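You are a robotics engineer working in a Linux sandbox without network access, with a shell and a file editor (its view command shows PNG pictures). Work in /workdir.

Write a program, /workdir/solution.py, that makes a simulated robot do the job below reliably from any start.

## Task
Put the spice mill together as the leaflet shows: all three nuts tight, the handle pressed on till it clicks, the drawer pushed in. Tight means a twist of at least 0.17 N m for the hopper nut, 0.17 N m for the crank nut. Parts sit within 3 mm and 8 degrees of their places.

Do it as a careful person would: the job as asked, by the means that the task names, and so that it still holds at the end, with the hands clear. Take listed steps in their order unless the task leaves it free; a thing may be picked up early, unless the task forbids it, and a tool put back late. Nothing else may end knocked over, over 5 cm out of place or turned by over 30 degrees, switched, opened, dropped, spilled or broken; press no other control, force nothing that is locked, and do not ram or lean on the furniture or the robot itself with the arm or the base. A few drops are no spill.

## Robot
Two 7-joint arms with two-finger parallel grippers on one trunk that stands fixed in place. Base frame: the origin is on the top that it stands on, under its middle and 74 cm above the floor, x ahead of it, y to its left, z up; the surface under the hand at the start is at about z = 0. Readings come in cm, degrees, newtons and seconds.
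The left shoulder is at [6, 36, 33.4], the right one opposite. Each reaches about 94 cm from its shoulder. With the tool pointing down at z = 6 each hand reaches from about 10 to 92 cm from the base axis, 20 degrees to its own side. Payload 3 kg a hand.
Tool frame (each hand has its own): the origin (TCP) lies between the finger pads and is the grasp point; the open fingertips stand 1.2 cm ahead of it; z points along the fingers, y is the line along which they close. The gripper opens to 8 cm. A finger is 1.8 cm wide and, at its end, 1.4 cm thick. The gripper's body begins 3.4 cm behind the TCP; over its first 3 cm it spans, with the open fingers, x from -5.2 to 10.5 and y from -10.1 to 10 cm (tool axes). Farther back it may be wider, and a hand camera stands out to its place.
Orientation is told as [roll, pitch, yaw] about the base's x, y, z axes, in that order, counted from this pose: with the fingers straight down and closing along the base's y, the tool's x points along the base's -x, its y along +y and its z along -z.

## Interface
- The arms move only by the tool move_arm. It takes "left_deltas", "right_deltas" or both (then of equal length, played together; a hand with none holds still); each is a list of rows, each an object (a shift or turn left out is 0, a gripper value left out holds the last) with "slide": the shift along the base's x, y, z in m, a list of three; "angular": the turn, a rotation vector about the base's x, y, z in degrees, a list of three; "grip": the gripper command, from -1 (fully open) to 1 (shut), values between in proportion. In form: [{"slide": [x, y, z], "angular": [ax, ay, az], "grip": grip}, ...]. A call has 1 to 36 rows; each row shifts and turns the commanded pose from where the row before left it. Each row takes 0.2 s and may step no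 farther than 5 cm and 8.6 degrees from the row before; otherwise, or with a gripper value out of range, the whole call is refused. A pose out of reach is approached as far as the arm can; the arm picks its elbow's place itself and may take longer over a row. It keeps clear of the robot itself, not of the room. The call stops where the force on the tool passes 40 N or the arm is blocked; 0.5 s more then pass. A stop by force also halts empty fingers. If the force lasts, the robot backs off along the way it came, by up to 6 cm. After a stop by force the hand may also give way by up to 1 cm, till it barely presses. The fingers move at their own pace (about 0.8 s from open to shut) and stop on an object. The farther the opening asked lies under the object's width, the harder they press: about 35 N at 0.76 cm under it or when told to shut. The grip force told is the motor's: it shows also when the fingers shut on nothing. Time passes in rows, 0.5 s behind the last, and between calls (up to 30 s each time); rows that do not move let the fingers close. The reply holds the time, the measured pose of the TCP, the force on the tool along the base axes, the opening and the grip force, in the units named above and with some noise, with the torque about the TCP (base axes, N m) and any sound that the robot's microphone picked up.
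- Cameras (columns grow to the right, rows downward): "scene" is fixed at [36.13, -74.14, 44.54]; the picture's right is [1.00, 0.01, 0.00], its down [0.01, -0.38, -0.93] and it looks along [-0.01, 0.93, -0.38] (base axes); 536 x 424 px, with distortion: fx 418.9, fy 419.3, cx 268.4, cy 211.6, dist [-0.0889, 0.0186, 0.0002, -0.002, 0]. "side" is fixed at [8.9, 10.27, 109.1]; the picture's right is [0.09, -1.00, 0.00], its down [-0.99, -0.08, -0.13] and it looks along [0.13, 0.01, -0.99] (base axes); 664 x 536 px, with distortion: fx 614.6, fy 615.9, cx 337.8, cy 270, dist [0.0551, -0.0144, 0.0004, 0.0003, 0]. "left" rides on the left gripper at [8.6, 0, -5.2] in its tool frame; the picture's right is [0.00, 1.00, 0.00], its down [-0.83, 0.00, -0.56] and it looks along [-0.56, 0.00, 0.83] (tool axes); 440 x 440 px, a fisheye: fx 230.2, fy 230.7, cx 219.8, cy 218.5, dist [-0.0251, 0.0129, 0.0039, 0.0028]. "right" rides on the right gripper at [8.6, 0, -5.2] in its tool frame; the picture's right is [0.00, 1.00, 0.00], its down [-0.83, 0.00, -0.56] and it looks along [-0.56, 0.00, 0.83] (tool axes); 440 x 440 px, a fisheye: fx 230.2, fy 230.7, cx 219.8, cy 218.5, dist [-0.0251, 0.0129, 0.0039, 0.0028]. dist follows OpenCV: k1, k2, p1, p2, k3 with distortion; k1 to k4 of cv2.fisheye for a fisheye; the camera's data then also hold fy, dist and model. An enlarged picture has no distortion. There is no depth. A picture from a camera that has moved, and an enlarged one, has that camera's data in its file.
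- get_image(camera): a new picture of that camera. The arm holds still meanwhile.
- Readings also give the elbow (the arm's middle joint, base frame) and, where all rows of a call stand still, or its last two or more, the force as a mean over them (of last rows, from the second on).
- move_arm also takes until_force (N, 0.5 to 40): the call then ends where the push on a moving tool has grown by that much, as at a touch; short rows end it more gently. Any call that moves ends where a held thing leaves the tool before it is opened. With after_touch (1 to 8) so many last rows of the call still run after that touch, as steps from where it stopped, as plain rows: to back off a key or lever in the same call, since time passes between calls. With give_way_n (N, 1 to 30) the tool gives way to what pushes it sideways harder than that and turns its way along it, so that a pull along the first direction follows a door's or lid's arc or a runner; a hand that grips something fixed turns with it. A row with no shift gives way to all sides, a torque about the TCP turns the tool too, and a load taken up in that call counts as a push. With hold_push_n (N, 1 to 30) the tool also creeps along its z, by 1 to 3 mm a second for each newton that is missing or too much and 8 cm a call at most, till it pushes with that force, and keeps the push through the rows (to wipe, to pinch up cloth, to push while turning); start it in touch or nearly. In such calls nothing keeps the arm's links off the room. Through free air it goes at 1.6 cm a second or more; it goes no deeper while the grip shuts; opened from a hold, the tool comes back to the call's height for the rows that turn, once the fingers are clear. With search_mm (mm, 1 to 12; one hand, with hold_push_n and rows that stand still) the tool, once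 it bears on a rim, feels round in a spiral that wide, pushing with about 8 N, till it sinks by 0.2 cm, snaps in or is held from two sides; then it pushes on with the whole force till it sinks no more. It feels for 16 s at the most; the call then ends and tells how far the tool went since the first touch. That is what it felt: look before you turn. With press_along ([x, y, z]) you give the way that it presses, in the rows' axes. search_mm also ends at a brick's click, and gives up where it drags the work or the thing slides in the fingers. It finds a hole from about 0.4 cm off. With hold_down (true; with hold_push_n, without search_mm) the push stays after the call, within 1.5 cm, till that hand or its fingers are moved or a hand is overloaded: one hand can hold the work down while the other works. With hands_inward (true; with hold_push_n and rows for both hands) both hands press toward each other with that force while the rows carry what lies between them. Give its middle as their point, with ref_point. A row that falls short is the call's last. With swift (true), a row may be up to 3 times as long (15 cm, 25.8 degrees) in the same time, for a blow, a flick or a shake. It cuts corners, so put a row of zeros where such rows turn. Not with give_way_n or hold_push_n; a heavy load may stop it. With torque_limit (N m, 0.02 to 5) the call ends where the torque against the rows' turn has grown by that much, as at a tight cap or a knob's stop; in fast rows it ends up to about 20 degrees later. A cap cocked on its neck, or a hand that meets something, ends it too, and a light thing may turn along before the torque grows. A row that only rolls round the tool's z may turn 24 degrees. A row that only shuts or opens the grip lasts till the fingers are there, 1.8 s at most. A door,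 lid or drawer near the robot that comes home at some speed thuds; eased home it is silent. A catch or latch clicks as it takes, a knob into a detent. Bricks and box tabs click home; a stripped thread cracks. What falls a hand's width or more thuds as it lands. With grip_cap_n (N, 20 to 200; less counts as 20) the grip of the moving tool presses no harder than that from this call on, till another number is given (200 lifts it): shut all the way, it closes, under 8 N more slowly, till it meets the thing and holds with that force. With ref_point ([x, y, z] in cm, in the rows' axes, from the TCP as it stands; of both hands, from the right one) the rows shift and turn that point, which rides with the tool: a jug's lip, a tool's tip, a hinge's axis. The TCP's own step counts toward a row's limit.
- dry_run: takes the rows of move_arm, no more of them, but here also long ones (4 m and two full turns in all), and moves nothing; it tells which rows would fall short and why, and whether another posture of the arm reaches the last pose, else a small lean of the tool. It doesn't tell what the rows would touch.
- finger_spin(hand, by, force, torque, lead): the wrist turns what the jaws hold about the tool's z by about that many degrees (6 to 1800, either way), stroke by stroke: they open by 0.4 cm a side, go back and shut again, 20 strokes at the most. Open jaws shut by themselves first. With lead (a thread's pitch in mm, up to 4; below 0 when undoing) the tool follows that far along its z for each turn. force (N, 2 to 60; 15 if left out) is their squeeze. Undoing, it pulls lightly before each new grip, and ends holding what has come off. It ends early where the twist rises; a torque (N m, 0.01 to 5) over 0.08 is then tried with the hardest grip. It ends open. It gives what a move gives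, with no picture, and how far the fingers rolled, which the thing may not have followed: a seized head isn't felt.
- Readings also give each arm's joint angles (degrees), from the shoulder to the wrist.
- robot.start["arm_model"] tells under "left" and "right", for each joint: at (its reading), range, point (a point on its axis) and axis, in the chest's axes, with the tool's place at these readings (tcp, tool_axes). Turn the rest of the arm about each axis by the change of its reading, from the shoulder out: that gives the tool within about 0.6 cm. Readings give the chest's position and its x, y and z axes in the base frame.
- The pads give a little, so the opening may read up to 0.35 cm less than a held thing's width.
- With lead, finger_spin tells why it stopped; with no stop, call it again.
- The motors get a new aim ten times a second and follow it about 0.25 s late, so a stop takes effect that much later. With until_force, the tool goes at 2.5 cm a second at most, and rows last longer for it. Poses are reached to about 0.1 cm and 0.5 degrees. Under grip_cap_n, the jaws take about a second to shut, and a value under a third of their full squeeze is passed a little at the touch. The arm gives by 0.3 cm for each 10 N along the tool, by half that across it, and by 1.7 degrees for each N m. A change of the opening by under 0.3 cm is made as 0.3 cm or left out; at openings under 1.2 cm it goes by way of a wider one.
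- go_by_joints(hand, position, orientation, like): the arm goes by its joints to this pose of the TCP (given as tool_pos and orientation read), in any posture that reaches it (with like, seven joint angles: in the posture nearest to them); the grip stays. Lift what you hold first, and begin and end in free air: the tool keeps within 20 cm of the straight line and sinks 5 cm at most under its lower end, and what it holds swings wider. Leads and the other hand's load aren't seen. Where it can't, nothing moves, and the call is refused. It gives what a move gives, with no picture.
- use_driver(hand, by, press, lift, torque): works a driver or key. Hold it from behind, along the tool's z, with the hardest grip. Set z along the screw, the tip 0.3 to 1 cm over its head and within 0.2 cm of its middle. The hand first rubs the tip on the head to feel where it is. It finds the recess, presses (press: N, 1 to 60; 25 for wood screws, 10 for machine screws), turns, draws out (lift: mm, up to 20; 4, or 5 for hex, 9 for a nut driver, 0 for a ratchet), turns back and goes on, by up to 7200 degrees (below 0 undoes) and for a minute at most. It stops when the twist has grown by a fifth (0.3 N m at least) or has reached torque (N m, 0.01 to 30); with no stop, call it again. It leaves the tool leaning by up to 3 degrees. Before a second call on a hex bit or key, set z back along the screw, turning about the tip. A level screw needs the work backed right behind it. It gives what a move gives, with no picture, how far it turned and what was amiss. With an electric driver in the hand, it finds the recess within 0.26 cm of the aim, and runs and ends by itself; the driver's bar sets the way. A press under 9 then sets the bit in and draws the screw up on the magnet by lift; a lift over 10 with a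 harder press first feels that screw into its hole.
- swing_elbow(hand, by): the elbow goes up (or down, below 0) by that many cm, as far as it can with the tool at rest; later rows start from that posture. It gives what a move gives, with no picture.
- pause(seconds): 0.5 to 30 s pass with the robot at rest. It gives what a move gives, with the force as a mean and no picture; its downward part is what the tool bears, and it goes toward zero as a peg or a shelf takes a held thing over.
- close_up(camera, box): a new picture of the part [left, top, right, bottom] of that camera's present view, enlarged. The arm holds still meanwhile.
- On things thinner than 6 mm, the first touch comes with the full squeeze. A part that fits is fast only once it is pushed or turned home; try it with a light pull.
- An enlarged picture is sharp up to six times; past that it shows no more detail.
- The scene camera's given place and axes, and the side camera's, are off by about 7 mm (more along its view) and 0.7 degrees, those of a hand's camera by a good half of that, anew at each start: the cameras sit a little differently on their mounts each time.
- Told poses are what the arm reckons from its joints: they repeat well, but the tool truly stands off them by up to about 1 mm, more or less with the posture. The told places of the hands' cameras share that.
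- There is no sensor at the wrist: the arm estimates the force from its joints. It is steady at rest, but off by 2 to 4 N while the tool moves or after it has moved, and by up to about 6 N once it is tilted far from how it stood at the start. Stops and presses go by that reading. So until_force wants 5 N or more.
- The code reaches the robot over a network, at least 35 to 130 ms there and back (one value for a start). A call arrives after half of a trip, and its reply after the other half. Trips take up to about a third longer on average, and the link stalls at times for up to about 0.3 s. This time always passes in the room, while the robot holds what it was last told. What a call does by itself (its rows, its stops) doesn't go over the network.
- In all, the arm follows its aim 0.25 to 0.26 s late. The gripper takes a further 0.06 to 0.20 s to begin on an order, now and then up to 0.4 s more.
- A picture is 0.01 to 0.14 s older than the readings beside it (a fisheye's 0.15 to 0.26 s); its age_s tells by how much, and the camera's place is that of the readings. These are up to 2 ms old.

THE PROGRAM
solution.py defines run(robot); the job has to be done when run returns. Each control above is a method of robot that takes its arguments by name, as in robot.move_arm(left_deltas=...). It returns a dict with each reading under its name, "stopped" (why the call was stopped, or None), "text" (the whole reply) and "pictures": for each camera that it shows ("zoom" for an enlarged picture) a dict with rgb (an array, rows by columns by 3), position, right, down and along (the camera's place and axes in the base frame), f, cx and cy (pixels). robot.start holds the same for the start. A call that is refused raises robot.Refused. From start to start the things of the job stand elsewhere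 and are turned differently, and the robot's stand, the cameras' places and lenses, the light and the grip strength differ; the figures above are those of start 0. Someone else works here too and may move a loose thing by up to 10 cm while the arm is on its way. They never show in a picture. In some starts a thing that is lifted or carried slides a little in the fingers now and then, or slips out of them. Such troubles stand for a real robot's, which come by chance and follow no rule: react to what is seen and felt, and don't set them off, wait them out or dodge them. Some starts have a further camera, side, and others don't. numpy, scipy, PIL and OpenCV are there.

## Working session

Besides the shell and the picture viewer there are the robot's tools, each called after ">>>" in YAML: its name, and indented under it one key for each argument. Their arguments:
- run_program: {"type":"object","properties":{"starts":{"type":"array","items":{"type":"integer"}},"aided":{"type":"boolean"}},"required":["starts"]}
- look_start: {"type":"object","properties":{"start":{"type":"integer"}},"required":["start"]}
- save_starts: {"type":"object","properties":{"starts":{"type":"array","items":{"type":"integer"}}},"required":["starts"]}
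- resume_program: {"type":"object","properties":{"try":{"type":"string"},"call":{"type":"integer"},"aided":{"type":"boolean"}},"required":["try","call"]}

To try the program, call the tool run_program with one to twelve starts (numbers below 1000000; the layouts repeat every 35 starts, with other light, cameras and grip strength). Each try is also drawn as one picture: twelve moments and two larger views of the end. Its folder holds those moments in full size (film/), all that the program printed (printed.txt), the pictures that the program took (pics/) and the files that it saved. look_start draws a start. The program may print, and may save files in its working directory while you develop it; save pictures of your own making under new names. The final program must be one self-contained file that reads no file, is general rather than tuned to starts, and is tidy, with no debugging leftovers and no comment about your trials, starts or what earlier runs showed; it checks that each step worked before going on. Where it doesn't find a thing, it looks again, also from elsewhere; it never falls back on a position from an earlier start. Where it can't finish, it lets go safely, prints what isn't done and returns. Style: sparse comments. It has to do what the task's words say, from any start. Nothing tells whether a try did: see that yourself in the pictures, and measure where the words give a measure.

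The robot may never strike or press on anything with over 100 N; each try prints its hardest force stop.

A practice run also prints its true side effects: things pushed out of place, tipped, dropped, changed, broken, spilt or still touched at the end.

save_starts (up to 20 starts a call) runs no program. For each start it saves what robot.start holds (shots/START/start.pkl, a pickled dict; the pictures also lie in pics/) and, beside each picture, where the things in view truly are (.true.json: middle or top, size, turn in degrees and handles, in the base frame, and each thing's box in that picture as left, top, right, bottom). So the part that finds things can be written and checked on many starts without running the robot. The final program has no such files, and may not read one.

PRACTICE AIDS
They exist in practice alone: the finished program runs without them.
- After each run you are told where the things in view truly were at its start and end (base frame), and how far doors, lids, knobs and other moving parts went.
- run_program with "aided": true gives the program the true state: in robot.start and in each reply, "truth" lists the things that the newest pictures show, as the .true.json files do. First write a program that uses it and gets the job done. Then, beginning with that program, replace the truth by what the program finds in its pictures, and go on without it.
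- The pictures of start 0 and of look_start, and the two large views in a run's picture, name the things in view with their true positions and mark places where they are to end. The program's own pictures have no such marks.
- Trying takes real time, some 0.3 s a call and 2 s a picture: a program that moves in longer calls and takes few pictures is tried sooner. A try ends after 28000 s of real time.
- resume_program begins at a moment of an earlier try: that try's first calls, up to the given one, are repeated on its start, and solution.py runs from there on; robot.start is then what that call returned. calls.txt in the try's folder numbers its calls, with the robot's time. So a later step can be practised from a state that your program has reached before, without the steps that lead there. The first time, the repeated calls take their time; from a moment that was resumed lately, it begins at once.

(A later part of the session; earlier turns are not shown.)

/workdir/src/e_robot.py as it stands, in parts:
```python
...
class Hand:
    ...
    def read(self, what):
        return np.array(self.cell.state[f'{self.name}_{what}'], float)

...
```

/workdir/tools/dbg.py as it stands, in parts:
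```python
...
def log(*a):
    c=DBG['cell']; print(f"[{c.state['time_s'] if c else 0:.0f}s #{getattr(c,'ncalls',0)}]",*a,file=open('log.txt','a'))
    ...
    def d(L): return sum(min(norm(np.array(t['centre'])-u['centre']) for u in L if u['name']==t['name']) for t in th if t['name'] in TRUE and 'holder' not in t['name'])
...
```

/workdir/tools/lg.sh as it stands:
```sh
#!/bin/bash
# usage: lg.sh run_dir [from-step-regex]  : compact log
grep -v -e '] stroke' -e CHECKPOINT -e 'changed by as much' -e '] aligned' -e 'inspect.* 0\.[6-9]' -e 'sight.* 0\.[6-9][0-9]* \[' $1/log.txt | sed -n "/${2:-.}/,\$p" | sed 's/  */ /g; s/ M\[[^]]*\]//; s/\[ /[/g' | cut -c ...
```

```bash
cd /workdir; grep -n 'drag\|room\|says' runs/043_start16/log.txt | sed 's/  */ /g; s/ M\[[^]]*\]//; s/\[ /[/g; s/stopped in row.*40 N.*/STOP40/' | cut -c1-140 | head -64
```

```text
22:[61s #59] STEP room round the case
23:[61s #59] room [[21.0, -10.0], [27.0, -18.0]] ['hopper nut']
27:[86s #71] move_arm says ['stopped in row 4 (right hand): the held thing left the tool; the commanded pose is now the measured one']
32:[97s #84] room [[21.0, -10.0], [29.0, -18.0]] ['hopper nut']
38:[144s #109] move_arm says ["stopped in row 6 (right hand): the force on the tool changed by as much as was asked; the commanded pose now 
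40:[146s #111] room [[21.0, -10.0], [29.0, -18.0]] []
42:[174s #125] move_arm says ['STOP40
43:[174s #125] drag pos[21.64, -10.57, 8.57] o[0.2, 0.6, -58.2] F[-2.3, 2.2, -1.3] w1.29 g0.0
44:[175s #126] move_arm says ['STOP40
45:[175s #126] drag pos[21.73, -10.61, 8.6] o[0.3, 0.9, -58.1] F[-2.1, -0.2, 0.0] w1.29 g0.1
46:[176s #127] move_arm says ['STOP40
47:[176s #127] drag pos[21.96, -10.9, 8.61] o[0.4, 1.3, -58.1] F[-2.0, 1.8, 0.7] w1.29 g0.1
48:[178s #128] move_arm says ['STOP40
49:[178s #128] drag pos[22.05, -11.05, 8.65] o[0.4, 1.4, -58.1] F[-1.6, 2.9, 0.1] w1.29 g0.0
50:[179s #129] drag pos[22.44, -11.45, 8.64] o[0.4, 1.7, -58.2] F[-10.2, 11.0, 3.2] w1.18 g0.1
51:[180s #130] move_arm says ['STOP40
52:[180s #130] drag pos[22.5, -11.49, 8.72] o[0.4, 1.8, -58.2] F[-1.4, 1.3, 0.1] w1.29 g0.0
53:[181s #131] move_arm says ['STOP40
54:[181s #131] drag pos[22.54, -11.53, 8.76] o[0.4, 2.2, -58.1] F[-1.4, 1.1, 0.2] w1.29 g0.0
55:[182s #132] move_arm says ['STOP40
56:[182s #132] drag pos[22.58, -11.57, 8.82] o[0.3, 2.4, -58.2] F[-1.8, 1.7, 0.1] w1.29 g0.1
58:[184s #133] drag pos[22.99, -12.0, 8.91] o[0.4, 2.7, -58.1] F[-10.0, 7.9, 4.3] w1.22 g0.1
59:[185s #134] move_arm says ['STOP40
60:[185s #134] drag pos[23.27, -12.31, 9.03] o[0.5, 2.8, -58.2] F[-2.9, 0.6, 0.9] w1.26 g0.0
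61:[186s #135] move_arm says ['STOP40
62:[186s #135] drag pos[23.36, -12.37, 9.09] o[0.4, 3.2, -58.2] F[-2.3, 0.6, 0.4] w1.26 g0.1
63:[187s #136] move_arm says ['STOP40
64:[187s #136] drag pos[23.64, -12.74, 9.0] o[0.4, 3.5, -58.2] F[-1.9, 1.4, -0.5] w1.26 g0.1
65:[189s #137] move_arm says ['STOP40
66:[189s #137] drag pos[23.69, -12.8, 9.02] o[0.3, 3.8, -58.4] F[-2.3, 2.4, -0.6] w1.29 g0.1
67:[190s #138] drag pos[24.05, -13.13, 9.11] o[0.4, 4.2, -58.3] F[-12.5, 14.4, 8.1] w1.22 g0.2
68:[191s #139] move_arm says ['STOP40
69:[191s #139] drag pos[24.11, -13.23, 9.15] o[0.5, 4.2, -58.3] F[-3.0, 2.9, 0.2] w1.26 g0.0
70:[192s #140] move_arm says ['STOP40
71:[192s #140] drag pos[24.37, -13.52, 9.15] o[0.3, 4.6, -58.4] F[-1.6, 3.1, -0.2] w1.26 g0.1
72:[194s #141] move_arm says ['STOP40
73:[194s #141] drag pos[24.62, -13.75, 9.14] o[0.4, 5.1, -58.4] F[-1.1, 3.0, -0.5] w1.26 g0.1
74:[195s #142] move_arm says ['STOP40
76:[195s #142] drag pos[24.89, -14.07, 9.14] o[0.5, 5.5, -58.5] F[-1.4, 2.4, 0.7] w1.26 g0.1
77:[196s #143] drag pos[25.31, -14.47, 9.18] o[0.4, 5.8, -58.5] F[-10.3, 13.5, 6.5] w1.22 g0.1
78:[197s #144] move_arm says ['STOP40
79:[197s #144] drag pos[25.36, -14.52, 9.21] o[0.4, 5.9, -58.5] F[-2.0, 2.6, -0.7] w1.26 g0.0
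80:[199s #145] move_arm says ['STOP40
81:[199s #145] drag pos[25.62, -14.83, 9.19] o[0.4, 6.2, -58.6] F[-2.1, 3.6, -0.6] w1.26 g0.1
82:[200s #146] move_arm says ['STOP40
83:[200s #146] drag pos[25.76, -15.04, 9.2] o[0.5, 6.5, -58.6] F[-2.2, 3.8, -1.1] w1.26 g0.1
84:[201s #147] move_arm says ['STOP40
85:[201s #147] drag pos[25.78, -15.07, 9.23] o[0.5, 6.9, -58.6] F[-1.7, 3.8, -1.8] w1.26 g0.0
86:[202s #148] move_arm says ['STOP40
87:[202s #148] drag pos[25.96, -15.26, 9.31] o[0.5, 7.3, -58.8] F[-3.1, 4.7, -1.0] w1.26 g0.0
88:[204s #149] move_arm says ['STOP40
89:[204s #149] drag pos[26.2, -15.56, 9.27] o[0.6, 7.7, -58.8] F[-2.3, 4.4, 0.0] w1.29 g0.0
90:[206s #150] move_arm says ['STOP40
91:[206s #150] drag pos[26.26, -15.65, 9.3] o[0.6, 8.2, -58.9] F[-1.4, 4.5, 0.0] w1.29 g0.0
93:[210s #154] room [[26.0, -15.0], [30.0, -19.0]] ['hopper nut']
100:[264s #179] room [[26.0, -15.0], [30.0, -19.0]] []
102:[300s #192] drag pos[26.31, -15.6, 8.44] o[-0.6, -0.1, 180.0] F[-7.0, 13.2, 2.6] w1.07 g0.0
103:[302s #193] drag pos[27.01, -16.46, 8.57] o[-0.6, -0.1, -180.0] F[-6.3, 10.8, -1.1] w1.11 g0.2
104:[303s #194] drag pos[27.65, -17.11, 8.58] o[-0.6, -0.2, 180.0] F[-7.3, 9.3, 0.1] w1.15 g0.1
105:[304s #195] drag pos[28.33, -17.83, 8.58] o[-0.6, -0.2, 180.0] F[-7.3, 8.0, 0.3] w1.15 g0.0
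106:[305s #196] drag pos[29.07, -18.48, 8.79] o[-0.6, -0.2, 179.9] F[-8.1, 9.8, 2.0] w1.15 g0.0
107:[306s #197] drag pos[29.74, -19.15, 8.83] o[-0.8, -0.2, -180.0] F[-9.0, 9.7, 1.6] w1.11 g0.1
153:[432s #314] move_arm says ["stopped in row 26 (right hand): the force on the tool changed by as much as was asked; the commanded pose no
170:[466s #350] move_arm says ["stopped in row 10 (left hand): the force on the tool changed by as much as was asked; the commanded pose now
```

```bash
cd /workdir; tools/lg.sh runs/043_start16 'STEP crank nut' 200 | grep -v 'showing\|found case\|twists' | head -30
```

```text
[1198s #865] STEP crank nut tight
[1198s #865] squeeze 0.4
[1198s #865] squeeze 0.8
[1198s #865] shift crank nut right 4.98 [17.15 -36.24 1.58] ypr[-19.4 60. 0. ] [22. 2. 0.] ypr[30. 0. 0.]
[1236s #875] FAILED the fingers met something at the crank nut
[1248s #888] found crank nut 0.68 0.76 True [1. 0.83 1. ] RIGHT off 0.1 turned 0 [17. -36.]
[1248s #888] shift crank nut right 5.38 [17.14 -36.25 1.58] ypr[-19.2 60. 0. ] [22. 2. 0.] ypr[30. 0. 0.]
[1262s #895] FAILED the fingers met something at the crank nut
[1271s #906] found crank nut 0.65 0.76 True [1. 0.83 1. ] RIGHT off 0.1 turned 0 [17. -36.]
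[1271s #906] shift crank nut right 5.79 [17.13 -36.25 1.58] ypr[-20. 60. 0.] [22. 2. 0.] ypr[30. 0. 0.]
[1287s #913] FAILED the fingers met something at the crank nut
[1296s #924] found crank nut 0.65 0.72 True [1. 0.82 1. ] RIGHT off 0.1 turned 0 [17. -36.]
[1296s #924] shift crank nut right 6.19 [17.13 -36.27 1.58] ypr[-19.8 60. 0. ] [22. 2. 0.] ypr[30. 0. 0.]
[1311s #931] FAILED the fingers met something at the crank nut
[1320s #942] found crank nut 0.65 0.75 True [1. 0.82 1. ] RIGHT off 0.1 turned 0 [17. -36.]
[1320s #942] shift crank nut right 6.58 [17.15 -36.23 1.58] ypr[-19.8 60. 0. ] [22. 2. 0.] ypr[30. 0. 0.]
[1335s #949] FAILED the fingers met something at the crank nut
[1344s #960] found crank nut 0.67 0.75 True [1. 0.81 1. ] RIGHT off 0.1 turned 0 [17. -36.]
[1344s #960] shift crank nut right 6.99 [17.14 -36.21 1.58] ypr[-20. 60. 0.] [22. 2. 0.] ypr[30. 0. 0.]
[1358s #967] FAILED the fingers met something at the crank nut
[1367s #978] found crank nut 0.65 0.77 True [1. 0.78 1. ] RIGHT off 0.1 turned 0 [17. -36.]
[1367s #978] shift crank nut right 7.38 [17.14 -36.22 1.58] ypr[-19.6 60. 0. ] [22. 2. 0.] ypr[30. 0. 0.]
[1382s #985] FAILED the fingers met something at the crank nut
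[1391s #996] found crank nut 0.67 0.74 True [1. 0.79 1. ] RIGHT off 0.1 turned 0 [17. -36.]
[1391s #996] shift crank nut left 3.73 [17.01 -36.14 1.69] ypr[179.5 -30. 0. ] [36. 6. 0.] ypr[30. 0. 0.]
[1408s #1004] move_arm says ['left hand out of reach, approached as far as the arm can: row 2 (row 2: the arm would meet the other arm; short by 0.5 cm and 0.0 degrees)']
[1409s #1005] move_arm says ['left hand out of reach, approached as far as the arm can: row 1 (row 1: the arm would meet the other arm; short by 0.4 cm and 0.0 degrees)']
[1410s #1006] move_arm says ['left hand out of reach, approached as far as the arm can: row 1 (row 1: the arm would meet the other arm; short by 1.7 cm and 0.0 degrees)']
[1410s #1006] FAILED the left hand did not get there: out of reach
[1426s #1022] found crank nut 0.6 0.76 True [1. 0.83 1. ] RIGHT off 0.1 turned 0 [17. -36.]
```

```bash
cd /workdir; cat > tools/t_d.py <<'E'
import re,glob,numpy as np
for f in sorted(glob.glob('/workdir/runs/0[34]*/log.txt')):
    L=open(f).read().splitlines(); seg=[]; segs=[]
    for i,l in enumerate(L):
        if '] drag pos' in l:
            v=[np.array(eval(x)) for x in re.findall(r'\[[-\d., ]+\]',l.split('drag',1)[1])]
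            seg.append((v[0],v[1],v[2],'passed its limit' in L[i-1]))
        elif 'says' not in l and 'MOVED' not in l and seg: segs.append(seg); seg=[]
    for s in segs:
        P=np.array([x[0] for x in s]); d=P[-1]-P[0]; hd=np.degrees(np.arctan2(d[1],d[0])); yaw=s[0][1][2]
        F=np.array([x[2] for x in s if not x[3]])
        print(f.split('/')[-2],'n',len(s),'stops',sum(x[3] for x in s),'from',P[0].round(0),'d',d.round(1),'dir-y',round((hd-yaw-90+90)%180-90),'dir-x',round((hd-yaw)%360),'F',np.median(np.hypot(F[:,0],F[:,1])).round(0),np.median(F[:,2]).round(0))
E
python3 tools/t_d.py
```

```text
035_start2 n 16 stops 0 from [39. 19.  9.] d [-11.8  -1.8   0.7] dir-y 72 dir-x 342 F 14.0 3.0
040_start2 n 18 stops 0 from [39. 19.  8.] d [-11.5  -2.2   0.5] dir-y 74 dir-x 344 F 15.0 3.0
041_start16 n 11 stops 0 from [ 22. -11.   8.] d [ 5.7 -7.4  0.6] dir-y 36 dir-x 126 F 12.0 -0.0
041_start2 n 17 stops 1 from [39. 19.  8.] d [-11.7  -1.9   0.5] dir-y -48 dir-x 42 F 14.0 2.0
041_start29 n 21 stops 0 from [18. 18.  8.] d [ 15.9 -11.8   0.6] dir-y -37 dir-x 233 F 12.0 -1.0
043_start16 n 26 stops 21 from [ 22. -11.   9.] d [ 4.6 -5.1  0.7] dir-y -80 dir-x 10 F 15.0 4.0
043_start16 n 6 stops 0 from [ 26. -16.   8.] d [ 3.4 -3.5  0.4] dir-y 44 dir-x 134 F 13.0 1.0
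043_start2 n 17 stops 0 from [39. 19.  9.] d [-11.5  -2.    0.5] dir-y 73 dir-x 343 F 14.0 4.0
043_start3 n 10 stops 2 from [19.  3.  9.] d [7.3 1.8 0.5] dir-y 60 dir-x 150 F 14.0 3.0
```

```bash
cd /workdir; cat tools/x_6.py | head -30; cat tools/x_5.py; cat tools/build.py; tools/lg.sh runs/043_start4 'STEP crank on' 170 | grep -v 'showing\|found case\|twists' | head -90
```

```text
def run(robot):
    cell=Cell(robot); h=cell.hands[1]; cell.unseen=[slab(100,32,0,12,y=4)]
    h.grip(4)
    for pitch,roll_ in ((50,0),(60,0),(70,0),(80,0),(90,0),(-60,0),(-45,0),(0,25),(0,45),(50,20)):
        plans=[]
        for yaw in range(0,360,20):
          for x,y in ((32,-50),(40,-50),(48,-50)):
            T=at(x,y,16,yaw,pitch,roll_)@DOWN; room=h.room()
            z=next((z for z in np.arange(0.5,15,.25) if room.follow([frame((x,y,z),T[:3,:3])])),None) if room.follow([T]) else None
            if z is None: continue
            p=room.follow([T,frame((x,y,z),T[:3,:3])])
            if p: plans.append((z+p[0]/4,z,T,p[1][0]))
        _,z,T,q=min(plans,key=best)
        h.travel(q,T); h.line(shifted(T,(z+2.5-16)*Z)); hit=h.touch(shifted(T,(z-2-16)*Z),.15,7)
        print(pitch,roll_,'model',z,hit,brief(cell.state,'right'))
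        h.line(T)
def run(robot):
    cell=make_cell(robot); steps=STEPS[FIRST:]
    try: assemble(cell,steps)
    except Failed as why: print(f'stopping: {why}')
    clear_away(cell)
    print('not done:',[t for t,_,_ in steps])
import sys,glob,re
final='--final' in sys.argv
extra=[a for a in sys.argv[1:] if a.endswith('.py')]
ck=[a for a in sys.argv[1:] if a.endswith('.pkl')]
def source(final=False,extra=()):
    s=''.join(open(f).read() for f in sorted(glob.glob('/workdir/src/*.py')))
    if final: s=''.join(l for l in s.splitlines(True) if not l.rstrip().endswith('#D'))
    else: s+=open('/workdir/tools/dbg.py').read()+''.join(open(f).read() for f in extra)
    return s.rstrip()+'\n'
if __name__=='__main__':
    s=source(final,extra)
    import json; s=s.replace('LAYOUTS=None','LAYOUTS='+repr({k:[{a:t[a] for a in('name','centre','yaw')} for t in v] for k,v in json.load(open('/workdir/truth_all.json')).items()}))
    if ck:
        import base64,pickle; b=open(ck[0],'rb').read(); s=s.replace('RESUME=None','RESUME='+repr(base64.b64encode(b))); s=s.replace('FIRST:',(re.findall(r'ck_(\d+)',ck[0]) or ['0'])[0]+':'); print('resume at call',pickle.loads(b)['ncalls'])
    compile(s,'solution.py','exec'); open('/workdir/solution.py','w').write(s); print(len(s.splitlines()),'lines')
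[780s #622] STEP crank on the square
[781s #625] square 0.49 -2.2
[781s #625] shift crank left 2.62 [43.53 -21.6 1.54] ypr[-109.9 10. 0. ] [46.2 37.11 0. ] ypr[-60. 0. 0.]
[790s #630] MOVED mill crank 5.8 [45.6, -26.8, 1.2] -127.0 0 [[43.0, -22.0, 4.0], [36.0, -48.0, 42.0]]
[791s #631] MOVED mill crank 7.7 [46.2, -28.6, 1.2] -123.0 0 [[43.0, -22.0, 1.0], [36.0, -48.0, 42.0]]
[795s #635] gripped pos[43.54, -21.81, 1.57] o[-0.2, 9.9, -110.3] F[1.1, -1.1, 0.0] w0.0 g19.6
[796s #636] FAILED the fingers missed the crank
[816s #653] found crank 0.51 0.55 True [1. 1. 1.] FALSE off 7.7 turned 14 [48. -25.]
[828s #656] square 0.61 -0.5
[828s #656] shift crank right 4.18 [45.96 -29.03 1.7 ] ypr[-123.2 40. 0. ] [20.41 -24. 0. ] ypr[0. 0. 0.]
[842s #665] gripped pos[45.79, -29.13, 1.73] o[-0.1, 40.0, -123.1] F[-1.5, -0.7, 0.9] w1.75 g26.1
[852s #674] put pos[24.59, -24.13, 1.76] o[0.1, 41.0, 0.4] F[2.0, -3.5, 0.3] w1.75 g26.1
[855s #676] fit plan crank left 1.33 1.78 [1.6 0. 1.4] ypr[180. 0. 0.]
[868s #687] gripped pos[21.92, -24.13, 1.39] o[-0.3, 0.1, 179.6] F[0.7, -2.4, 1.6] w1.75 g26.0
[883s #702] lowered [0.05 0.01 0.13] pos[36.15, 1.83, 15.74] o[-0.4, 2.6, -90.5] F[-0.3, -0.2, 1.7] w1.75 g26.2
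[886s #705] TRUE mill crank rel [-3.79 0.23 14.9 ] yaw 178 tilt 11 [12.8, 17.0]
[888s #708] crank 0.8 [0.01 0.15 0.03] ypr[179.8 7.1 -3.2]
[891s #709] STEP crank nut tight
[891s #709] fit plan crank nut left 1.63 2.4 [0. 0. 1.4] ypr[-100. 0. 0.]
[901s #718] gripped pos[34.58, -30.63, 1.4] o[-0.1, 0.0, -97.3] F[1.0, 0.6, 1.9] w2.41 g25.9
[920s #740] lowered [0.03 -0.06 -0.06] pos[36.1, 0.31, 17.07] o[-0.2, 0.0, -68.6] F[0.5, 0.0, 2.5] w2.41 g26.6
[924s #744] offset crank nut 0.76 [0.05 0. 0.59] ypr[-0.5 0. 0. ]
[924s #745] TRUE crank nut rel [-0.1 0.1 16.7] yaw -107 tilt 1 [15.7, 17.7]
[926s #748] crank 0.83 [0.02 0.14 0. ] ypr[179.8 9.3 -1.3]
[926s #748] stop left [41.08 5.3 14.1 ] ypr[45. 75. 0.] [17. 30. -4. 118. 56. 95. 26.] 45 [36.13 0.35 16.88] ypr[45. 0. 0.]
[1150s #901] offset crank nut 0.69 [0.11 0.04 -0.04] ypr[-0.2 0.6 -0.3]
[1150s #902] TRUE crank nut rel [-0.1 0.1 16.1] yaw 55 tilt 0 [15.1, 17.1]
[1153s #904] STEP crank along the case
[1161s #911] crank 0.61 [-0. -0.06 0.01] ypr[154.8 -0.1 -0.2]
[1161s #912] TRUE burr spindle rel [-0.1 0.1 10.8] yaw -31 tilt 0 [5.4, 16.2]
[1161s #912] TRUE mill crank rel [-3.35 1.62 15.5 ] yaw 155 tilt 0 [14.3, 16.7]
[1161s #912] TRUE crank nut rel [-0.1 0.1 16.1] yaw 55 tilt 0 [15.1, 17.1]
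[1177s #919] crank 0.78 [0.16 -0.01 0.11] ypr[-0.1 -1.7 0.1]
[1177s #920] TRUE burr spindle rel [0. 0.1 10.8] yaw 173 tilt 1 [5.4, 16.2]
[1177s #920] TRUE mill crank rel [3.7 0.07 15.5 ] yaw 0 tilt 1 [14.2, 16.7]
[1177s #920] TRUE crank nut rel [0.1 0.1 16.1] yaw -100 tilt 1 [15.1, 17.1]
[1180s #921] STEP handle pressed on
[1180s #921] shift handle left 3.68 [33.42 -13.09 1.9 ] ypr[-73.5 39.9 -5.2] [19.13 -21.51 1.48] ypr[-120. 86. -180.]
[1202s #933] gripped pos[33.5, -13.18, 1.88] o[-4.9, 39.9, -74.2] F[-0.5, -1.2, -1.9] w3.46 g25.5
[1211s #941] put pos[20.12, -20.09, 1.84] o[-5.7, 38.6, -33.3] F[-0.8, -2.5, 1.4] w3.46 g25.6
[1214s #943] fit plan handle left 2.88 2.6 [-0.35 0. 2.3 ] ypr[180. 90. 0.]
[1224s #952] gripped pos[20.33, -19.5, 1.64] o[-0.1, -3.8, -119.9] F[0.5, -1.7, 2.4] w2.48 g26.4
[1246s #975] pecked 0 0 [0.02 0.02 -0.2 ] pos[36.2, -7.29, 18.18] o[-35.1, 88.5, -143.7] F[0.0, 0.1, 3.2] w2.48 g25.6
[1249s #976] pressed 15 -0.02 pos[36.28, -7.29, 17.66] o[-33.8, 88.7, -142.3] F[0.5, 0.1, 14.4] w2.48 g25.8
[1252s #977] move_arm says ['heard: snap']
[1252s #977] pressed 21 -0.15 pos[36.27, -7.34, 17.53] o[-31.4, 88.9, -139.9] F[1.1, 0.1, 20.1] w2.48 g26.3
[1256s #981] offset handle 0.85 [-0.06 0.26 -0.04] ypr[-0.8 -1.5 0.7]
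[1256s #982] TRUE mill crank rel [3.7 -0.13 15.5 ] yaw -3 tilt 1 [14.2, 16.7]
[1256s #982] TRUE crank handle rel [7.3 -0.25 16.8 ] yaw -35 tilt 1 [15.0, 18.6]
[1258s #983] STEP crank still along the case
[1271s #992] crank 0.79 [-0.01 -0.03 0.21] ypr[-3.1 1.3 -0.8]
[1271s #993] TRUE burr spindle rel [0. 0.1 10.8] yaw 171 tilt 1 [5.4, 16.2]
[1271s #993] TRUE mill crank rel [3.7 -0.13 15.5 ] yaw -3 tilt 1 [14.2, 16.7]
[1271s #993] TRUE crank nut rel [0.1 0.1 16.1] yaw -103 tilt 1 [15.1, 17.1]
[1278s #998] crank 0.78 [0.01 -0.01 0.22] ypr[0.5 1.4 0. ]
[1278s #999] TRUE burr spindle rel [0. -0. 10.8] yaw 174 tilt 1 [5.4, 16.2]
[1278s #999] TRUE mill crank rel [3.7 0.07 15.5 ] yaw 0 tilt 1 [14.2, 16.7]
[1278s #999] TRUE crank nut rel [0.1 0.1 16.1] yaw -99 tilt 1 [15.1, 17.1]
[1281s #1000] STEP drawer pushed in
[1281s #1000] shift drawer left 3.4 [16.33 3.41 2.6 ] ypr[-19.8 30. 0. ] [43.16 30.36 0. ] ypr[-60. 0. 0.]
[1305s #1014] gripped pos[16.56, 3.35, 2.66] o[0.2, 30.0, -20.1] F[0.6, -2.8, -1.3] w0.4 g25.9
[1319s #1024] put pos[43.33, 35.05, 2.65] o[0.3, 30.1, 30.7] F[-0.1, -4.0, 0.3] w0.4 g26.6
[1321s #1026] fit plan drawer left 3.14 1.74 [-0. -2.36 2.26] ypr[90. 15. 0.]
[1330s #1034] gripped pos[41.27, 29.16, 2.24] o[0.0, 15.0, 30.1] F[-0.3, -2.3, 2.1] w1.68 g25.9
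[1333s #1038] inspect drawer 0.43 change [-0.38 -0. -0.12] ypr[0.3 3. 0.1] err 0.4 tilt 0/3
[1338s #1043] sight case 0.0 [36.12 0.4 0. ] ypr[-87.9 0. 0. ] moved [0. 0. -0.02] ypr[0. 0. 0.]
[1338s #1043] FAILED the case is not where it was
[1363s #1062] inspect drawer 0.51 change [0.21 0.03 -0.24] ypr[0. 11.1 -0.1] err 0.2 tilt 12/11
[1368s #1064] put pos[43.04, 34.89, 2.1] o[0.0, 1.0, -29.9] F[0.9, -1.5, -0.2] w1.68 g25.7
[1370s #1066] shift drawer left 3.63 [53.17 29.02 2.65] ypr[-120. 0. 0.] [33.64 -25.16 0. ] ypr[150. 0. 0.]
[1383s #1070] sight drawer 0.57 [45.26 33.7 0. ] ypr[-120.4 0. 0. ] moved [-0.1 0.05 0. ] ypr[-0.4 0. 0. ]
[1390s #1077] gripped pos[53.26, 29.1, 2.62] o[0.0, -0.1, -120.4] F[0.0, -2.6, 0.7] w0.4 g25.8
[1404s #1087] put pos[29.06, -33.28, 2.65] o[-0.4, 0.1, 150.1] F[0.5, -0.5, 1.1] w0.4 g26.1
[1407s #1089] fit plan drawer right 2.97 1.74 [0. -2.54 2.26] ypr[-90. 15. 0.]
[1425s #1104] gripped pos[34.83, -22.94, 2.35] o[-0.1, 14.9, 60.4] F[0.7, -2.5, -1.0] w1.65 g25.1
[1427s #1107] inspect drawer 0.51 change [0.04 0.01 -0.03] ypr[-0.7 0.5 -0.1] err 0.1 tilt 0/1
[1434s #1112] sight case 0.45 [35.99 0.47 0.02] ypr[-87.8 0. 0. ] moved [-0.09 -0.11 0.02] ypr[0. 0. 0.]
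[1434s #1114] FAILED the drawer has shifted in the fingers
[1439s #1117] FAILED no place to put the drawer down
[1452s #1127] FAILED no place to put the drawer down
[1455s #1130] FAILED no place to put the drawer down
[1463s #1136] FAILED no place to put the drawer down
[1465s #1138] FAILED no place to put the drawer down
[1473s #1144] FAILED no place to put the drawer down
[1475s #1146] FAILED no place to put the drawer down
```

```bash
cd /workdir; sed -n '/1425s/,$p' runs/043_start4/log.txt | sed 's/  */ /g' | cut -c1-200 | head -30; cat runs/043_start4/printed.txt | tail -5; ls runs/043_start4/*.png | tail -12; ls runs/043_start4/film
```

```text
[1425s #1104] gripped pos[34.83, -22.94, 2.35] o[-0.1, 14.9, 60.4] F[0.7, -2.5, -1.0] M[0.48, -0.04, -0.14] w1.65 g25.1
[1427s #1107] inspect drawer 0.51 change [ 0.04 0.01 -0.03] ypr[-0.7 0.5 -0.1] err 0.1 tilt 0/1
[1434s #1111] showing 0.062
[1434s #1112] sight case 0.45 [35.99 0.47 0.02] ypr[-87.8 0. 0. ] moved [-0.09 -0.11 0.02] ypr[0. 0. 0.]
[1434s #1114] inspect drawer 0.56 change [-1.59 0.01 0.11] ypr[-0.2 52.4 0.7] err 5.6 tilt 1/53
[1434s #1114] FAILED the drawer has shifted in the fingers
[1439s #1117] FAILED no place to put the drawer down
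[1447s #1125] found case 0.76 0.78 True [0.99 0.44 1. ] RIGHT off 0.1 turned 1 [36. 0.]
[1452s #1127] FAILED no place to put the drawer down
[1455s #1130] FAILED no place to put the drawer down
[1458s #1134] found case 0.76 0.79 True [0.99 0.44 1. ] RIGHT off 0.1 turned 1 [36. 0.]
[1463s #1136] FAILED no place to put the drawer down
[1465s #1138] FAILED no place to put the drawer down
[1468s #1142] found case 0.76 0.79 True [0.99 0.44 1. ] RIGHT off 0.1 turned 1 [36. 0.]
[1473s #1144] FAILED no place to put the drawer down
[1475s #1146] FAILED no place to put the drawer down
trying again: no place to put the drawer down
trying again: no place to put the drawer down
trying again: no place to put the drawer down
stopping: too many tries
not done: drawer pushed in
runs/043_start4/d143_held_drawer.png
runs/043_start4/d144_sight_drawer.png
runs/043_start4/d145_held_drawer.png
runs/043_start4/d146_sight_case.png
runs/043_start4/d147_held_drawer.png
runs/043_start4/d148_wide.png
runs/043_start4/d149_far_case.png
runs/043_start4/d150_wide.png
runs/043_start4/d151_far_case.png
runs/043_start4/d152_wide.png
runs/043_start4/d153_far_case.png
runs/043_start4/film.png
00_0s.png
01_273s.png
02_781s.png
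03_888s.png
04_1047s.png
05_1257s.png
06_1280s.png
07_1349s.png
08_1383s.png
09_1434s.png
10_1469s.png
11_1475s.png
```

```bash
cd /workdir; python3 - <<'E'
import cv2,glob,numpy as np
R='runs/043_start4/'
fs=glob.glob(R+'d13[3-6]*.png'); fs.sort(); print(fs)
fs=[f for f in fs if 'sight_case' in f][:1]+[R+'d145_held_drawer.png',R+'d146_sight_case.png',R+'d147_held_drawer.png',R+'film/09_1434s.png',R+'film/11_1475s.png']
ims=[cv2.resize(cv2.imread(f),(500,440)) for f in fs]
while len(ims)<6: ims.append(ims[0]*0)
cv2.imwrite('v/m.png',np.vstack([np.hstack(ims[:3]),np.hstack(ims[3:])]))
E
```

```text
['runs/043_start4/d133_held_drawer.png', 'runs/043_start4/d134_held_drawer.png', 'runs/043_start4/d135_sight_drawer.png', 'runs/043_start4/d136_held_drawer.png']
```

View /workdir/v/m.png

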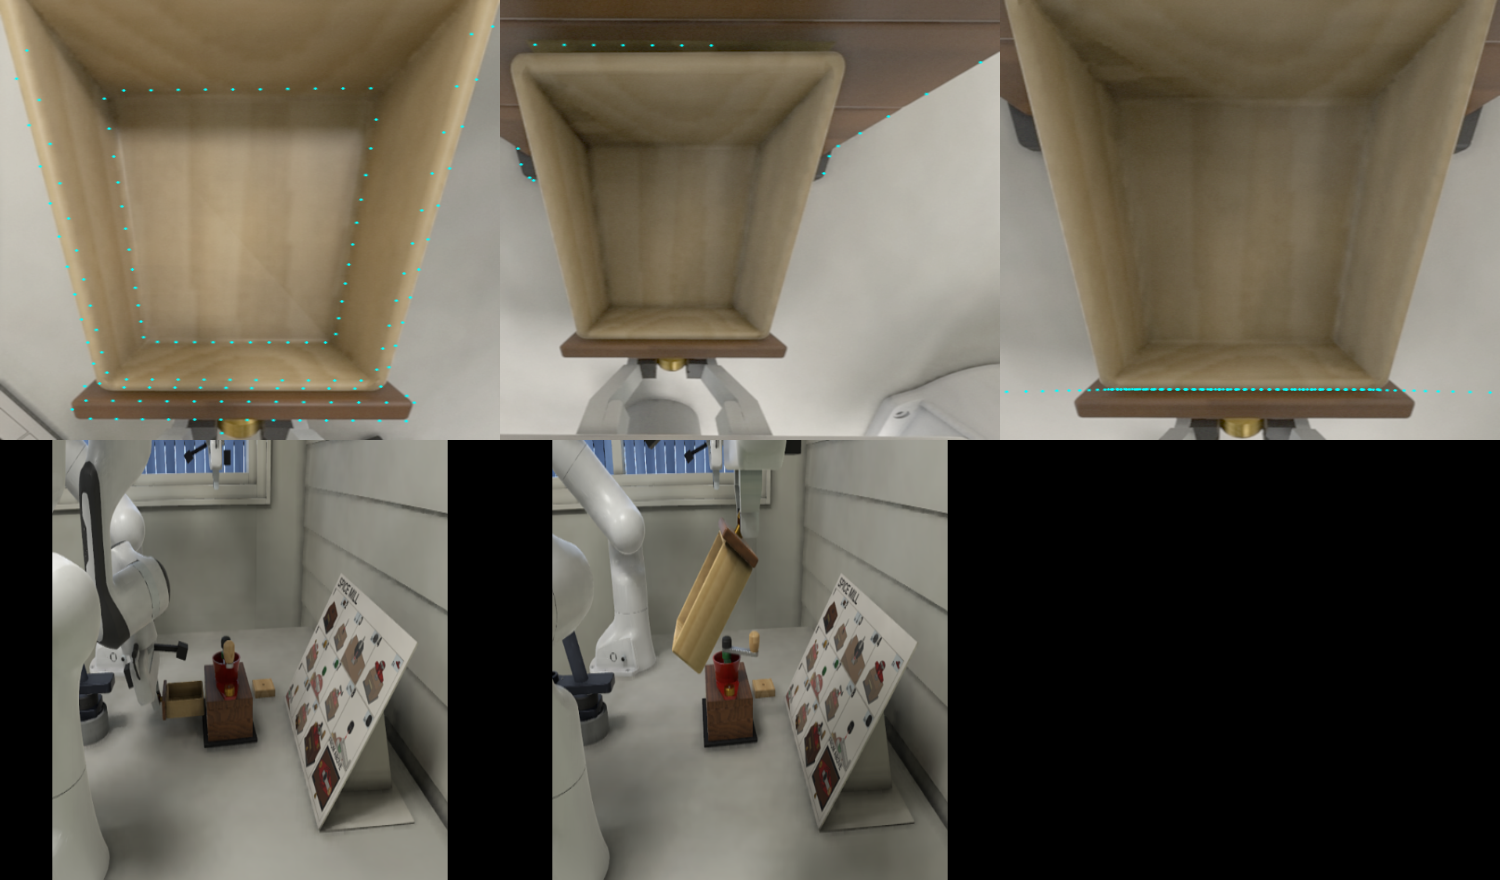

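```bash
cd /workdir; sed -n '60,296p' src/c_eye.py
```

```text
            for a in np.arange(8) * np.pi / 8:
                across = np.maximum(xx * np.cos(a) ** 2 + xy * np.sin(2 * a) + yy * np.sin(a) ** 2, 0)
                layer = saturate(np.sqrt(across), 2 * np.sqrt(np.maximum(xx + yy - across, 0))).astype(np.float32)
                layer = cv2.dilate(layer, np.ones((shrink | 1, shrink | 1), np.uint8))[::shrink, ::shrink]
                layers.append(np.pad(cv2.GaussianBlur(layer, (0, 0), 0.8), 1))
            self.slopes['ridges', shrink] = np.array(layers)
        return self.slopes['ridges', shrink], shrink

    def contrast(self, uv, normal, blur):
        """Step in log brightness across and along lines through these pixels."""
        gx, gy = (sample(g, uv) for g in self.slope(blur))
        nx, ny = normal[..., :1], normal[..., 1:]
        return norm(gx * nx + gy * ny) / 3 ** 0.5, norm(gy * nx - gx * ny) / 3 ** 0.5


def sample(image, uv):
    flat = uv.reshape(-1, 2).astype(np.float32)
    padded = np.r_[flat, np.zeros((-len(flat) % 1024, 2), np.float32)].reshape(-1, 1024, 2)
    values = cv2.remap(image, padded, None, cv2.INTER_LINEAR)
    return values.reshape(-1, *image.shape[2:])[:len(flat)].reshape(uv.shape[:-1] + image.shape[2:])


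def saturate(across, along, level=0.04):
    square = np.maximum(across - 0.7 * along, 0) ** 2
    return square / (square + level ** 2)


class Mesh:
    """Surfaces, each stretched over closed loops with equally many points, and loops marked on them."""

    def __init__(self, *surfaces, marks=()):
        triangles, edges, normals = [], [], []
        for loop in marks:
            edges.append(np.stack([loop, np.roll(loop, -1, 0)], 1))
            normals.append(np.tile([X, Y], (len(loop), 1, 1)))
        for loops in surfaces:
            a = np.array(loops, float)
            b = np.roll(a, -1, 1)
            n = np.cross(b[1:] - a[:-1], a[1:] - b[:-1])
            n = np.where(norm(n)[..., None] > 1e-9, unit(n), np.nan)
            triangles += [np.stack(t, 2).reshape(-1, 3, 3) for t in ((a[:-1], b[:-1], b[1:]), (a[:-1], b[1:], a[1:]))]
            for ends, sides in (((a[1:-1], b[1:-1]), (n[:-1], n[1:])), ((a[:-1], a[1:]), (np.roll(n, 1, 1), n))):
                edges.append(np.stack(ends, 2).reshape(-1, 2, 3))
                normals.append(np.stack(sides, 2).reshape(-1, 2, 3))
        triangles, edges, normals = map(np.concatenate, (triangles, edges, normals))
        self.triangles = triangles[norm(np.cross(*(triangles[:, 1:] - triangles[:, :1]).transpose(1, 0, 2))) > 1e-6]
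        bend = (normals[:, 0] * normals[:, 1]).sum(-1)
        keep = (bend < 0.9999) & (norm(edges[:, 1] - edges[:, 0]) > 1e-4)
        self.edges, self.normals, self.sharp = edges[keep], normals[keep], bend[keep] < 0.55
        self.points = np.unique(self.triangles.reshape(-1, 3).round(2), axis=0)

    def joined(self, other, T):
        both = copy.copy(self)
        for name in ('triangles', 'edges', 'points'):
            setattr(both, name, np.r_[getattr(self, name), apply(T, getattr(other, name))])
        both.normals, both.sharp = np.r_[self.normals, other.normals @ T[:3, :3].T], np.r_[self.sharp, other.sharp]
        return both

    def toppled(self, up):
        """The direction in the mesh that is up once it has fallen to rest from standing with this one up."""
        a, b, c = self.triangles.transpose(1, 0, 2)
        arms = np.average((a + b + c) / 3, 0, norm(np.cross(b - a, c - a))) - self.points
        for _ in range(50):
            arm = arms[(arms @ up).argmax()]
            up = unit(up - 0.06 * unit(arm - (arm @ up) * up))
        return up

    def hides(self, eye, points):
        corners = (self.triangles - eye).transpose(0, 2, 1)
        corners = corners[np.abs(np.linalg.det(corners)) > 1e-6]
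        rays = (points - eye).astype(np.float32)
        a, b, c = (rays @ row.T for row in np.linalg.inv(corners).astype(np.float32).transpose(1, 0, 2))
        return ((np.minimum(np.minimum(a, b), c) > -1e-4) & (a + b + c > 1 + 0.08 / norm(rays)[:, None])).any(1)

    def outline(self, eye):
        """The creases and the contour edges as seen from eye."""
        facing = np.einsum('eij,ej->ei', self.normals, self.edges.mean(1) - eye)
        return self.edges[self.sharp | (facing.prod(1) < 0)]


def traced(view, mesh, T, screens=(), count=300):
    """Points and tangents on the outline that shows in this view, less what the screens (mesh, pose) hide."""
    eye = view.pose[:3, 3]
    edges = mesh.outline(apply(inv(T), eye))
    run = edges[:, 1] - edges[:, 0]
    seen = norm(np.cross(run, unit(edges.mean(1) - apply(inv(T), eye)))) + 1e-6
    end = np.cumsum(seen)
    s = (np.arange(10 * count) + 0.5) * end[-1] / (10 * count)
    i = np.searchsorted(end, s)
    points, tangents = edges[i, 1] - run[i] * ((end[i] - s) / seen[i])[:, None], unit(run[i])
    keep = np.flatnonzero(view.inside(view.project(apply(T, points))))
    keep = keep[::len(keep) // (2 * count) + 1]
    for screen, S in ((mesh, T), *screens):
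        keep = keep[~screen.hides(apply(inv(S), eye), apply(inv(S) @ T, points[keep]))]
    return points[keep], tangents[keep]


def drawn(view, T, points, tangents):
    uv = view.project(apply(T, points))
    run = unit(view.project(apply(T, points + 0.01 * tangents)) - uv)
    return uv, run[:, ::-1] * (1, -1)


def extent(uv):
    """A weight toward one for outlines that spread over enough of the picture to tell something."""
    cells = len(np.unique((uv // 4).astype(int), axis=0))
    return cells / (cells + 6)


def matched(view, uv, normal, reach):
    """Offset to the likeliest edge on each normal, and its weight."""
    blur = 1.0 if reach < 5 else 2.0
    t = np.arange(-int(2.5 * reach / blur) - 2, int(2.5 * reach / blur) + 3) * blur
    across, along = view.contrast(uv[:, None] + t[:, None] * normal[:, None], normal[:, None], blur)
    peak = (across[:, 1:-1] >= across[:, 2:]) & (across[:, 1:-1] > across[:, :-2])
    worth = (saturate(across, along) * (1 + np.minimum(across, 0.5)) * np.exp(-t * t / 2 / reach ** 2))[:, 1:-1] * peak
    rows, i = np.arange(len(uv)), worth.argmax(1)
    a, b, c = (across[rows, i + k] for k in range(3))
    return t[i + 1] + blur * np.clip((a - c) / (2 * (a - 2 * b + c) - 1e-9), -0.5, 0.5), worth[rows, i]


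def nudge(x):
    return frame(x[:3], turn(x[3:]))


def fit(views, mesh, pose_of, spread, reach=0.4, screens=(), count=300, mount_of=None, start=None):
    """Finds the parameters, each with this spread about zero, that lay the mesh on the views' edges.

    pose_of(x, view) gives the mesh's pose; returns x and the share of the outline that is seen.
    """
    spread = np.array(spread, float)
    x = np.zeros(len(spread)) if start is None else np.array(start, float)

    def pose(x, view):
        if mount_of:
            view.mount = mount_of(x)
        return pose_of(x, view)

    for stage, share in enumerate((1, 0.7, 0.5, 0.35, 0.25, 0.15, 0.1, 0.05, 0.0, 0.0, 0.0)):
        if stage in (0, 4, 8):
            lines = [traced(v, mesh, pose(x, v), screens(v) if callable(screens) else screens, count) for v in views]
        H, g, found = np.diag(spread ** -2.0), -x / spread ** 2, [np.zeros(20)]
        for view, (points, tangents) in zip(views, lines):
            if len(points) < 5:
                continue
            T = pose(x, view)
            uv, normal = drawn(view, T, points, tangents)
            pixels = max(1.3, share * reach * view.focal[0] / norm(apply(T, points[0]) - view.pose[:3, 3]))
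            offset, weight = matched(view, uv, normal, pixels)
            J = np.stack([((view.project(apply(pose(x + d, view), points)) - uv) * normal).sum(1) / 1e-3
                          for d in 1e-3 * np.eye(len(x))], 1)
            found.append(np.minimum(weight, 1) * extent(uv))
            weight = weight * 60 / count / pixels ** 2
            H, g = H + J.T @ (J * weight[:, None]), g + J.T @ (weight * offset)
        x = x + np.linalg.solve(H, g)
    for view in views:
        pose(x, view)
    return x, np.concatenate(found).mean()


def grid(reach, step, axes=(X, Y)):
    steps = np.arange(-int(reach / step), int(reach / step) + 1) * step
    shifts = np.array(list(itertools.product(steps, repeat=len(axes)))) @ np.array(axes)
    return shifts[norm(shifts) <= reach + 1e-6]


def search(view, mesh, poses, shifts, step, screens=(), keep=1):
    """The poses, each tried with all these shifts, whose outlines best meet the view's edges, as (score, pose)."""
    eye, found = view.pose, []
    layers, shrink = view.ridges(step * view.focal[0] / norm(poses[0][:3, 3] - eye[:3, 3]))
    for T in poses:
        points, tangents = traced(view, mesh, T, screens, 90)
        if len(points) < 10:
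            continue
        uv, normal = drawn(view, T, points, tangents)
        way = np.round(np.arctan2(normal[:, 1], normal[:, 0]) * 8 / np.pi).astype(int) % 8
        local = apply(inv(eye) @ T, points).astype(np.float32) + (shifts @ eye[:3, :3]).astype(np.float32)[:, None]
        cells = np.clip(view.pixels(local) / shrink + 1.5, 0, np.array(layers.shape[:0:-1]) - 1).astype(int)
        score = layers[way, cells[..., 1], cells[..., 0]].sum(1) / (len(points) + 5) * extent(uv)
        for _ in range(keep):
            top = score.argmax()
            found.append((score[top], shifted(T, shifts[top])))
            score = np.where(norm(shifts - shifts[top]) > 2.1 * step, score, 0)
    return sorted(found, key=lambda item: -item[0])[:keep]


def refine(views, mesh, T, spread, reach=0.3, screens=(), axes=np.eye(3), pivot=(0, 0, 0)):
    """Fits a pose near T; spread is that of the shifts along and the turns about these axes."""
    centre = apply(T, pivot)

    def pose_of(x, _=None):
        R = turn(axes @ x[3:])
        return frame(centre + axes @ x[:3] + R @ (T[:3, 3] - centre), R @ T[:3, :3])

    x, score = fit(views, mesh, pose_of, np.maximum(spread, 1e-3), reach, screens)
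    return score, pose_of(x)


def lifted(outline, z):
    return np.c_[outline, np.full(len(outline), z)]


def circle(radius, x=0.0, count=36):
    a = np.linspace(0, 2 * np.pi, count, endpoint=False)
    return np.c_[x + radius * np.cos(a), radius * np.sin(a)]


def oblong(hx, hy, rounding=0.0, x=0.0, y=0.0):
    arc = np.linspace(0, 90, 6) if rounding else np.array([45.0])
    a = np.radians(np.concatenate([arc + 90 * k for k in range(4)]))
    corner = np.repeat([(1, 1), (-1, 1), (-1, -1), (1, -1)], len(arc), 0) * (hx - rounding, hy - rounding)
    return corner + rounding * np.c_[np.cos(a), np.sin(a)] + (x, y)


def polygon(angles, sides):
    """Where rays at these angles meet a convex outline given by its sides (heading, distance)."""
    a, (normal, distance) = np.radians(angles), np.array(sides, float).T
    r = 1 / (np.cos(a[:, None] - np.radians(normal)) / distance).max(1)
    return np.c_[r * np.cos(a), r * np.sin(a)]


def regular(angles, count, distance):
    return polygon(angles, [(360 / count * k, distance) for k in range(count)])


def stack(*layers):
    return [lifted(outline, z) for outline, z in layers]


def prism(outline, low, high):
    middle = 0 * outline + outline.mean(0)
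    return stack((middle, low), (outline, low), (outline, high), (middle, high))


def lathe(*profile, x=0.0, count=36):
    return stack(*[(circle(r, x, count), z) for r, z in profile])
```

```bash
cd /workdir; grep -h MOVED runs/*/log.txt | sed 's/.*MOVED //; s/ [0-9].*//' | sort | uniq -c; grep MOVED runs/*/log.txt | grep 'case\|leaflet\|holder' | cut -c1-200 | head -20; sed -n '/1333s/,/1363s/p' runs/043_start4/log.txt | sed 's/  */ /g' | cut -c1-160
```

```text
      2 burr ring
      1 burr spindle
      3 crank handle
      3 crank nut
     23 hopper nut
      3 hopper nut [25.4, -21.9,
    109 hopper nut [40.5, -22.0,
      6 mill crank
      3 mill hopper
     32 spice mill case
runs/034_start21/log.txt:[392s #363] MOVED spice mill case 2.5 [36.8, -9.5, 5.3] 13.0 0 [[41.0, -8.0, 11.0], [36.0, -48.0, 42.0]]
runs/035_start2/log.txt:[132s #114] MOVED spice mill case 1.9 [37.5, 19.1, 5.3] 119.0 0 [[36.0, 48.0, 42.0], [37.0, 19.0, 9.0]]
runs/035_start2/log.txt:[135s #117] MOVED spice mill case 4.8 [34.6, 19.2, 5.3] 119.0 0 [[36.0, 48.0, 42.0], [34.0, 19.0, 9.0]]
runs/035_start2/log.txt:[139s #120] MOVED spice mill case 7.7 [31.7, 19.2, 5.3] 120.0 0 [[36.0, 48.0, 42.0], [31.0, 19.0, 9.0]]
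runs/035_start2/log.txt:[142s #123] MOVED spice mill case 10.6 [28.8, 19.3, 5.3] 120.0 0 [[36.0, 48.0, 42.0], [28.0, 19.0, 9.0]]
runs/040_start2/log.txt:[175s #126] MOVED spice mill case 2.0 [37.4, 19.1, 5.3] 120.0 0 [[36.0, 48.0, 42.0], [37.0, 19.0, 9.0]]
runs/040_start2/log.txt:[178s #129] MOVED spice mill case 4.9 [34.5, 19.1, 5.3] 119.0 0 [[36.0, 48.0, 42.0], [34.0, 19.0, 9.0]]
runs/040_start2/log.txt:[182s #132] MOVED spice mill case 7.7 [31.7, 19.2, 5.3] 120.0 0 [[36.0, 48.0, 42.0], [31.0, 19.0, 9.0]]
runs/040_start2/log.txt:[185s #135] MOVED spice mill case 10.7 [28.7, 19.2, 5.3] 120.0 0 [[36.0, 48.0, 42.0], [28.0, 19.0, 9.0]]
runs/041_start16/log.txt:[136s #97] MOVED spice mill case 2.1 [22.3, -12.1, 5.3] 92.0 0 [[23.0, -12.0, 9.0], [36.0, -48.0, 42.0]]
runs/041_start16/log.txt:[140s #100] MOVED spice mill case 5.2 [24.2, -14.5, 5.3] 93.0 0 [[25.0, -15.0, 9.0], [36.0, -48.0, 42.0]]
runs/041_start16/log.txt:[144s #103] MOVED spice mill case 8.3 [26.1, -16.9, 5.3] 93.0 0 [[26.0, -17.0, 9.0], [36.0, -48.0, 42.0]]
runs/041_start2/log.txt:[169s #115] MOVED spice mill case 1.9 [37.5, 18.8, 5.3] 116.0 0 [[36.0, 48.0, 42.0], [37.0, 19.0, 9.0]]
runs/041_start2/log.txt:[175s #119] MOVED spice mill case 4.9 [34.5, 18.6, 5.3] 116.0 0 [[36.0, 48.0, 42.0], [34.0, 19.0, 9.0]]
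runs/041_start2/log.txt:[178s #122] MOVED spice mill case 7.6 [31.8, 18.9, 5.3] 114.0 0 [[36.0, 48.0, 42.0], [31.0, 19.0, 9.0]]
runs/041_start2/log.txt:[182s #125] MOVED spice mill case 10.8 [28.6, 19.0, 5.3] 114.0 0 [[36.0, 48.0, 42.0], [28.0, 19.0, 9.0]]
runs/041_start29/log.txt:[208s #149] MOVED spice mill case 2.2 [19.1, 16.8, 5.3] -120.0 0 [[36.0, 48.0, 42.0], [19.0, 16.0, 9.0]]
runs/041_start29/log.txt:[212s #152] MOVED spice mill case 5.2 [21.5, 15.0, 5.3] -120.0 0 [[36.0, 48.0, 42.0], [22.0, 15.0, 9.0]]
runs/041_start29/log.txt:[216s #155] MOVED spice mill case 8.2 [24.0, 13.3, 5.3] -121.0 0 [[36.0, 48.0, 42.0], [24.0, 13.0, 9.0]]
runs/041_start29/log.txt:[219s #158] MOVED spice mill case 11.2 [26.4, 11.5, 5.3] -121.0 0 [[36.0, 48.0, 42.0], [27.0, 11.0, 9.0]]
[1333s #1038] inspect drawer 0.43 change [-0.38 -0. -0.12] ypr[0.3 3. 0.1] err 0.4 tilt 0/3
[1338s #1042] showing 0.0
[1338s #1043] sight case 0.0 [36.12 0.4 0. ] ypr[-87.9 0. 0. ] moved [ 0. 0. -0.02] ypr[0. 0. 0.]
[1338s #1043] FAILED the case is not where it was
[1353s #1055] found case 0.62 0.66 True [1. 0.4 0.96] RIGHT off 0.1 turned 180 [36. 0.]
[1363s #1062] inspect drawer 0.51 change [ 0.21 0.03 -0.24] ypr[ 0. 11.1 -0.1] err 0.2 tilt 12/11
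```

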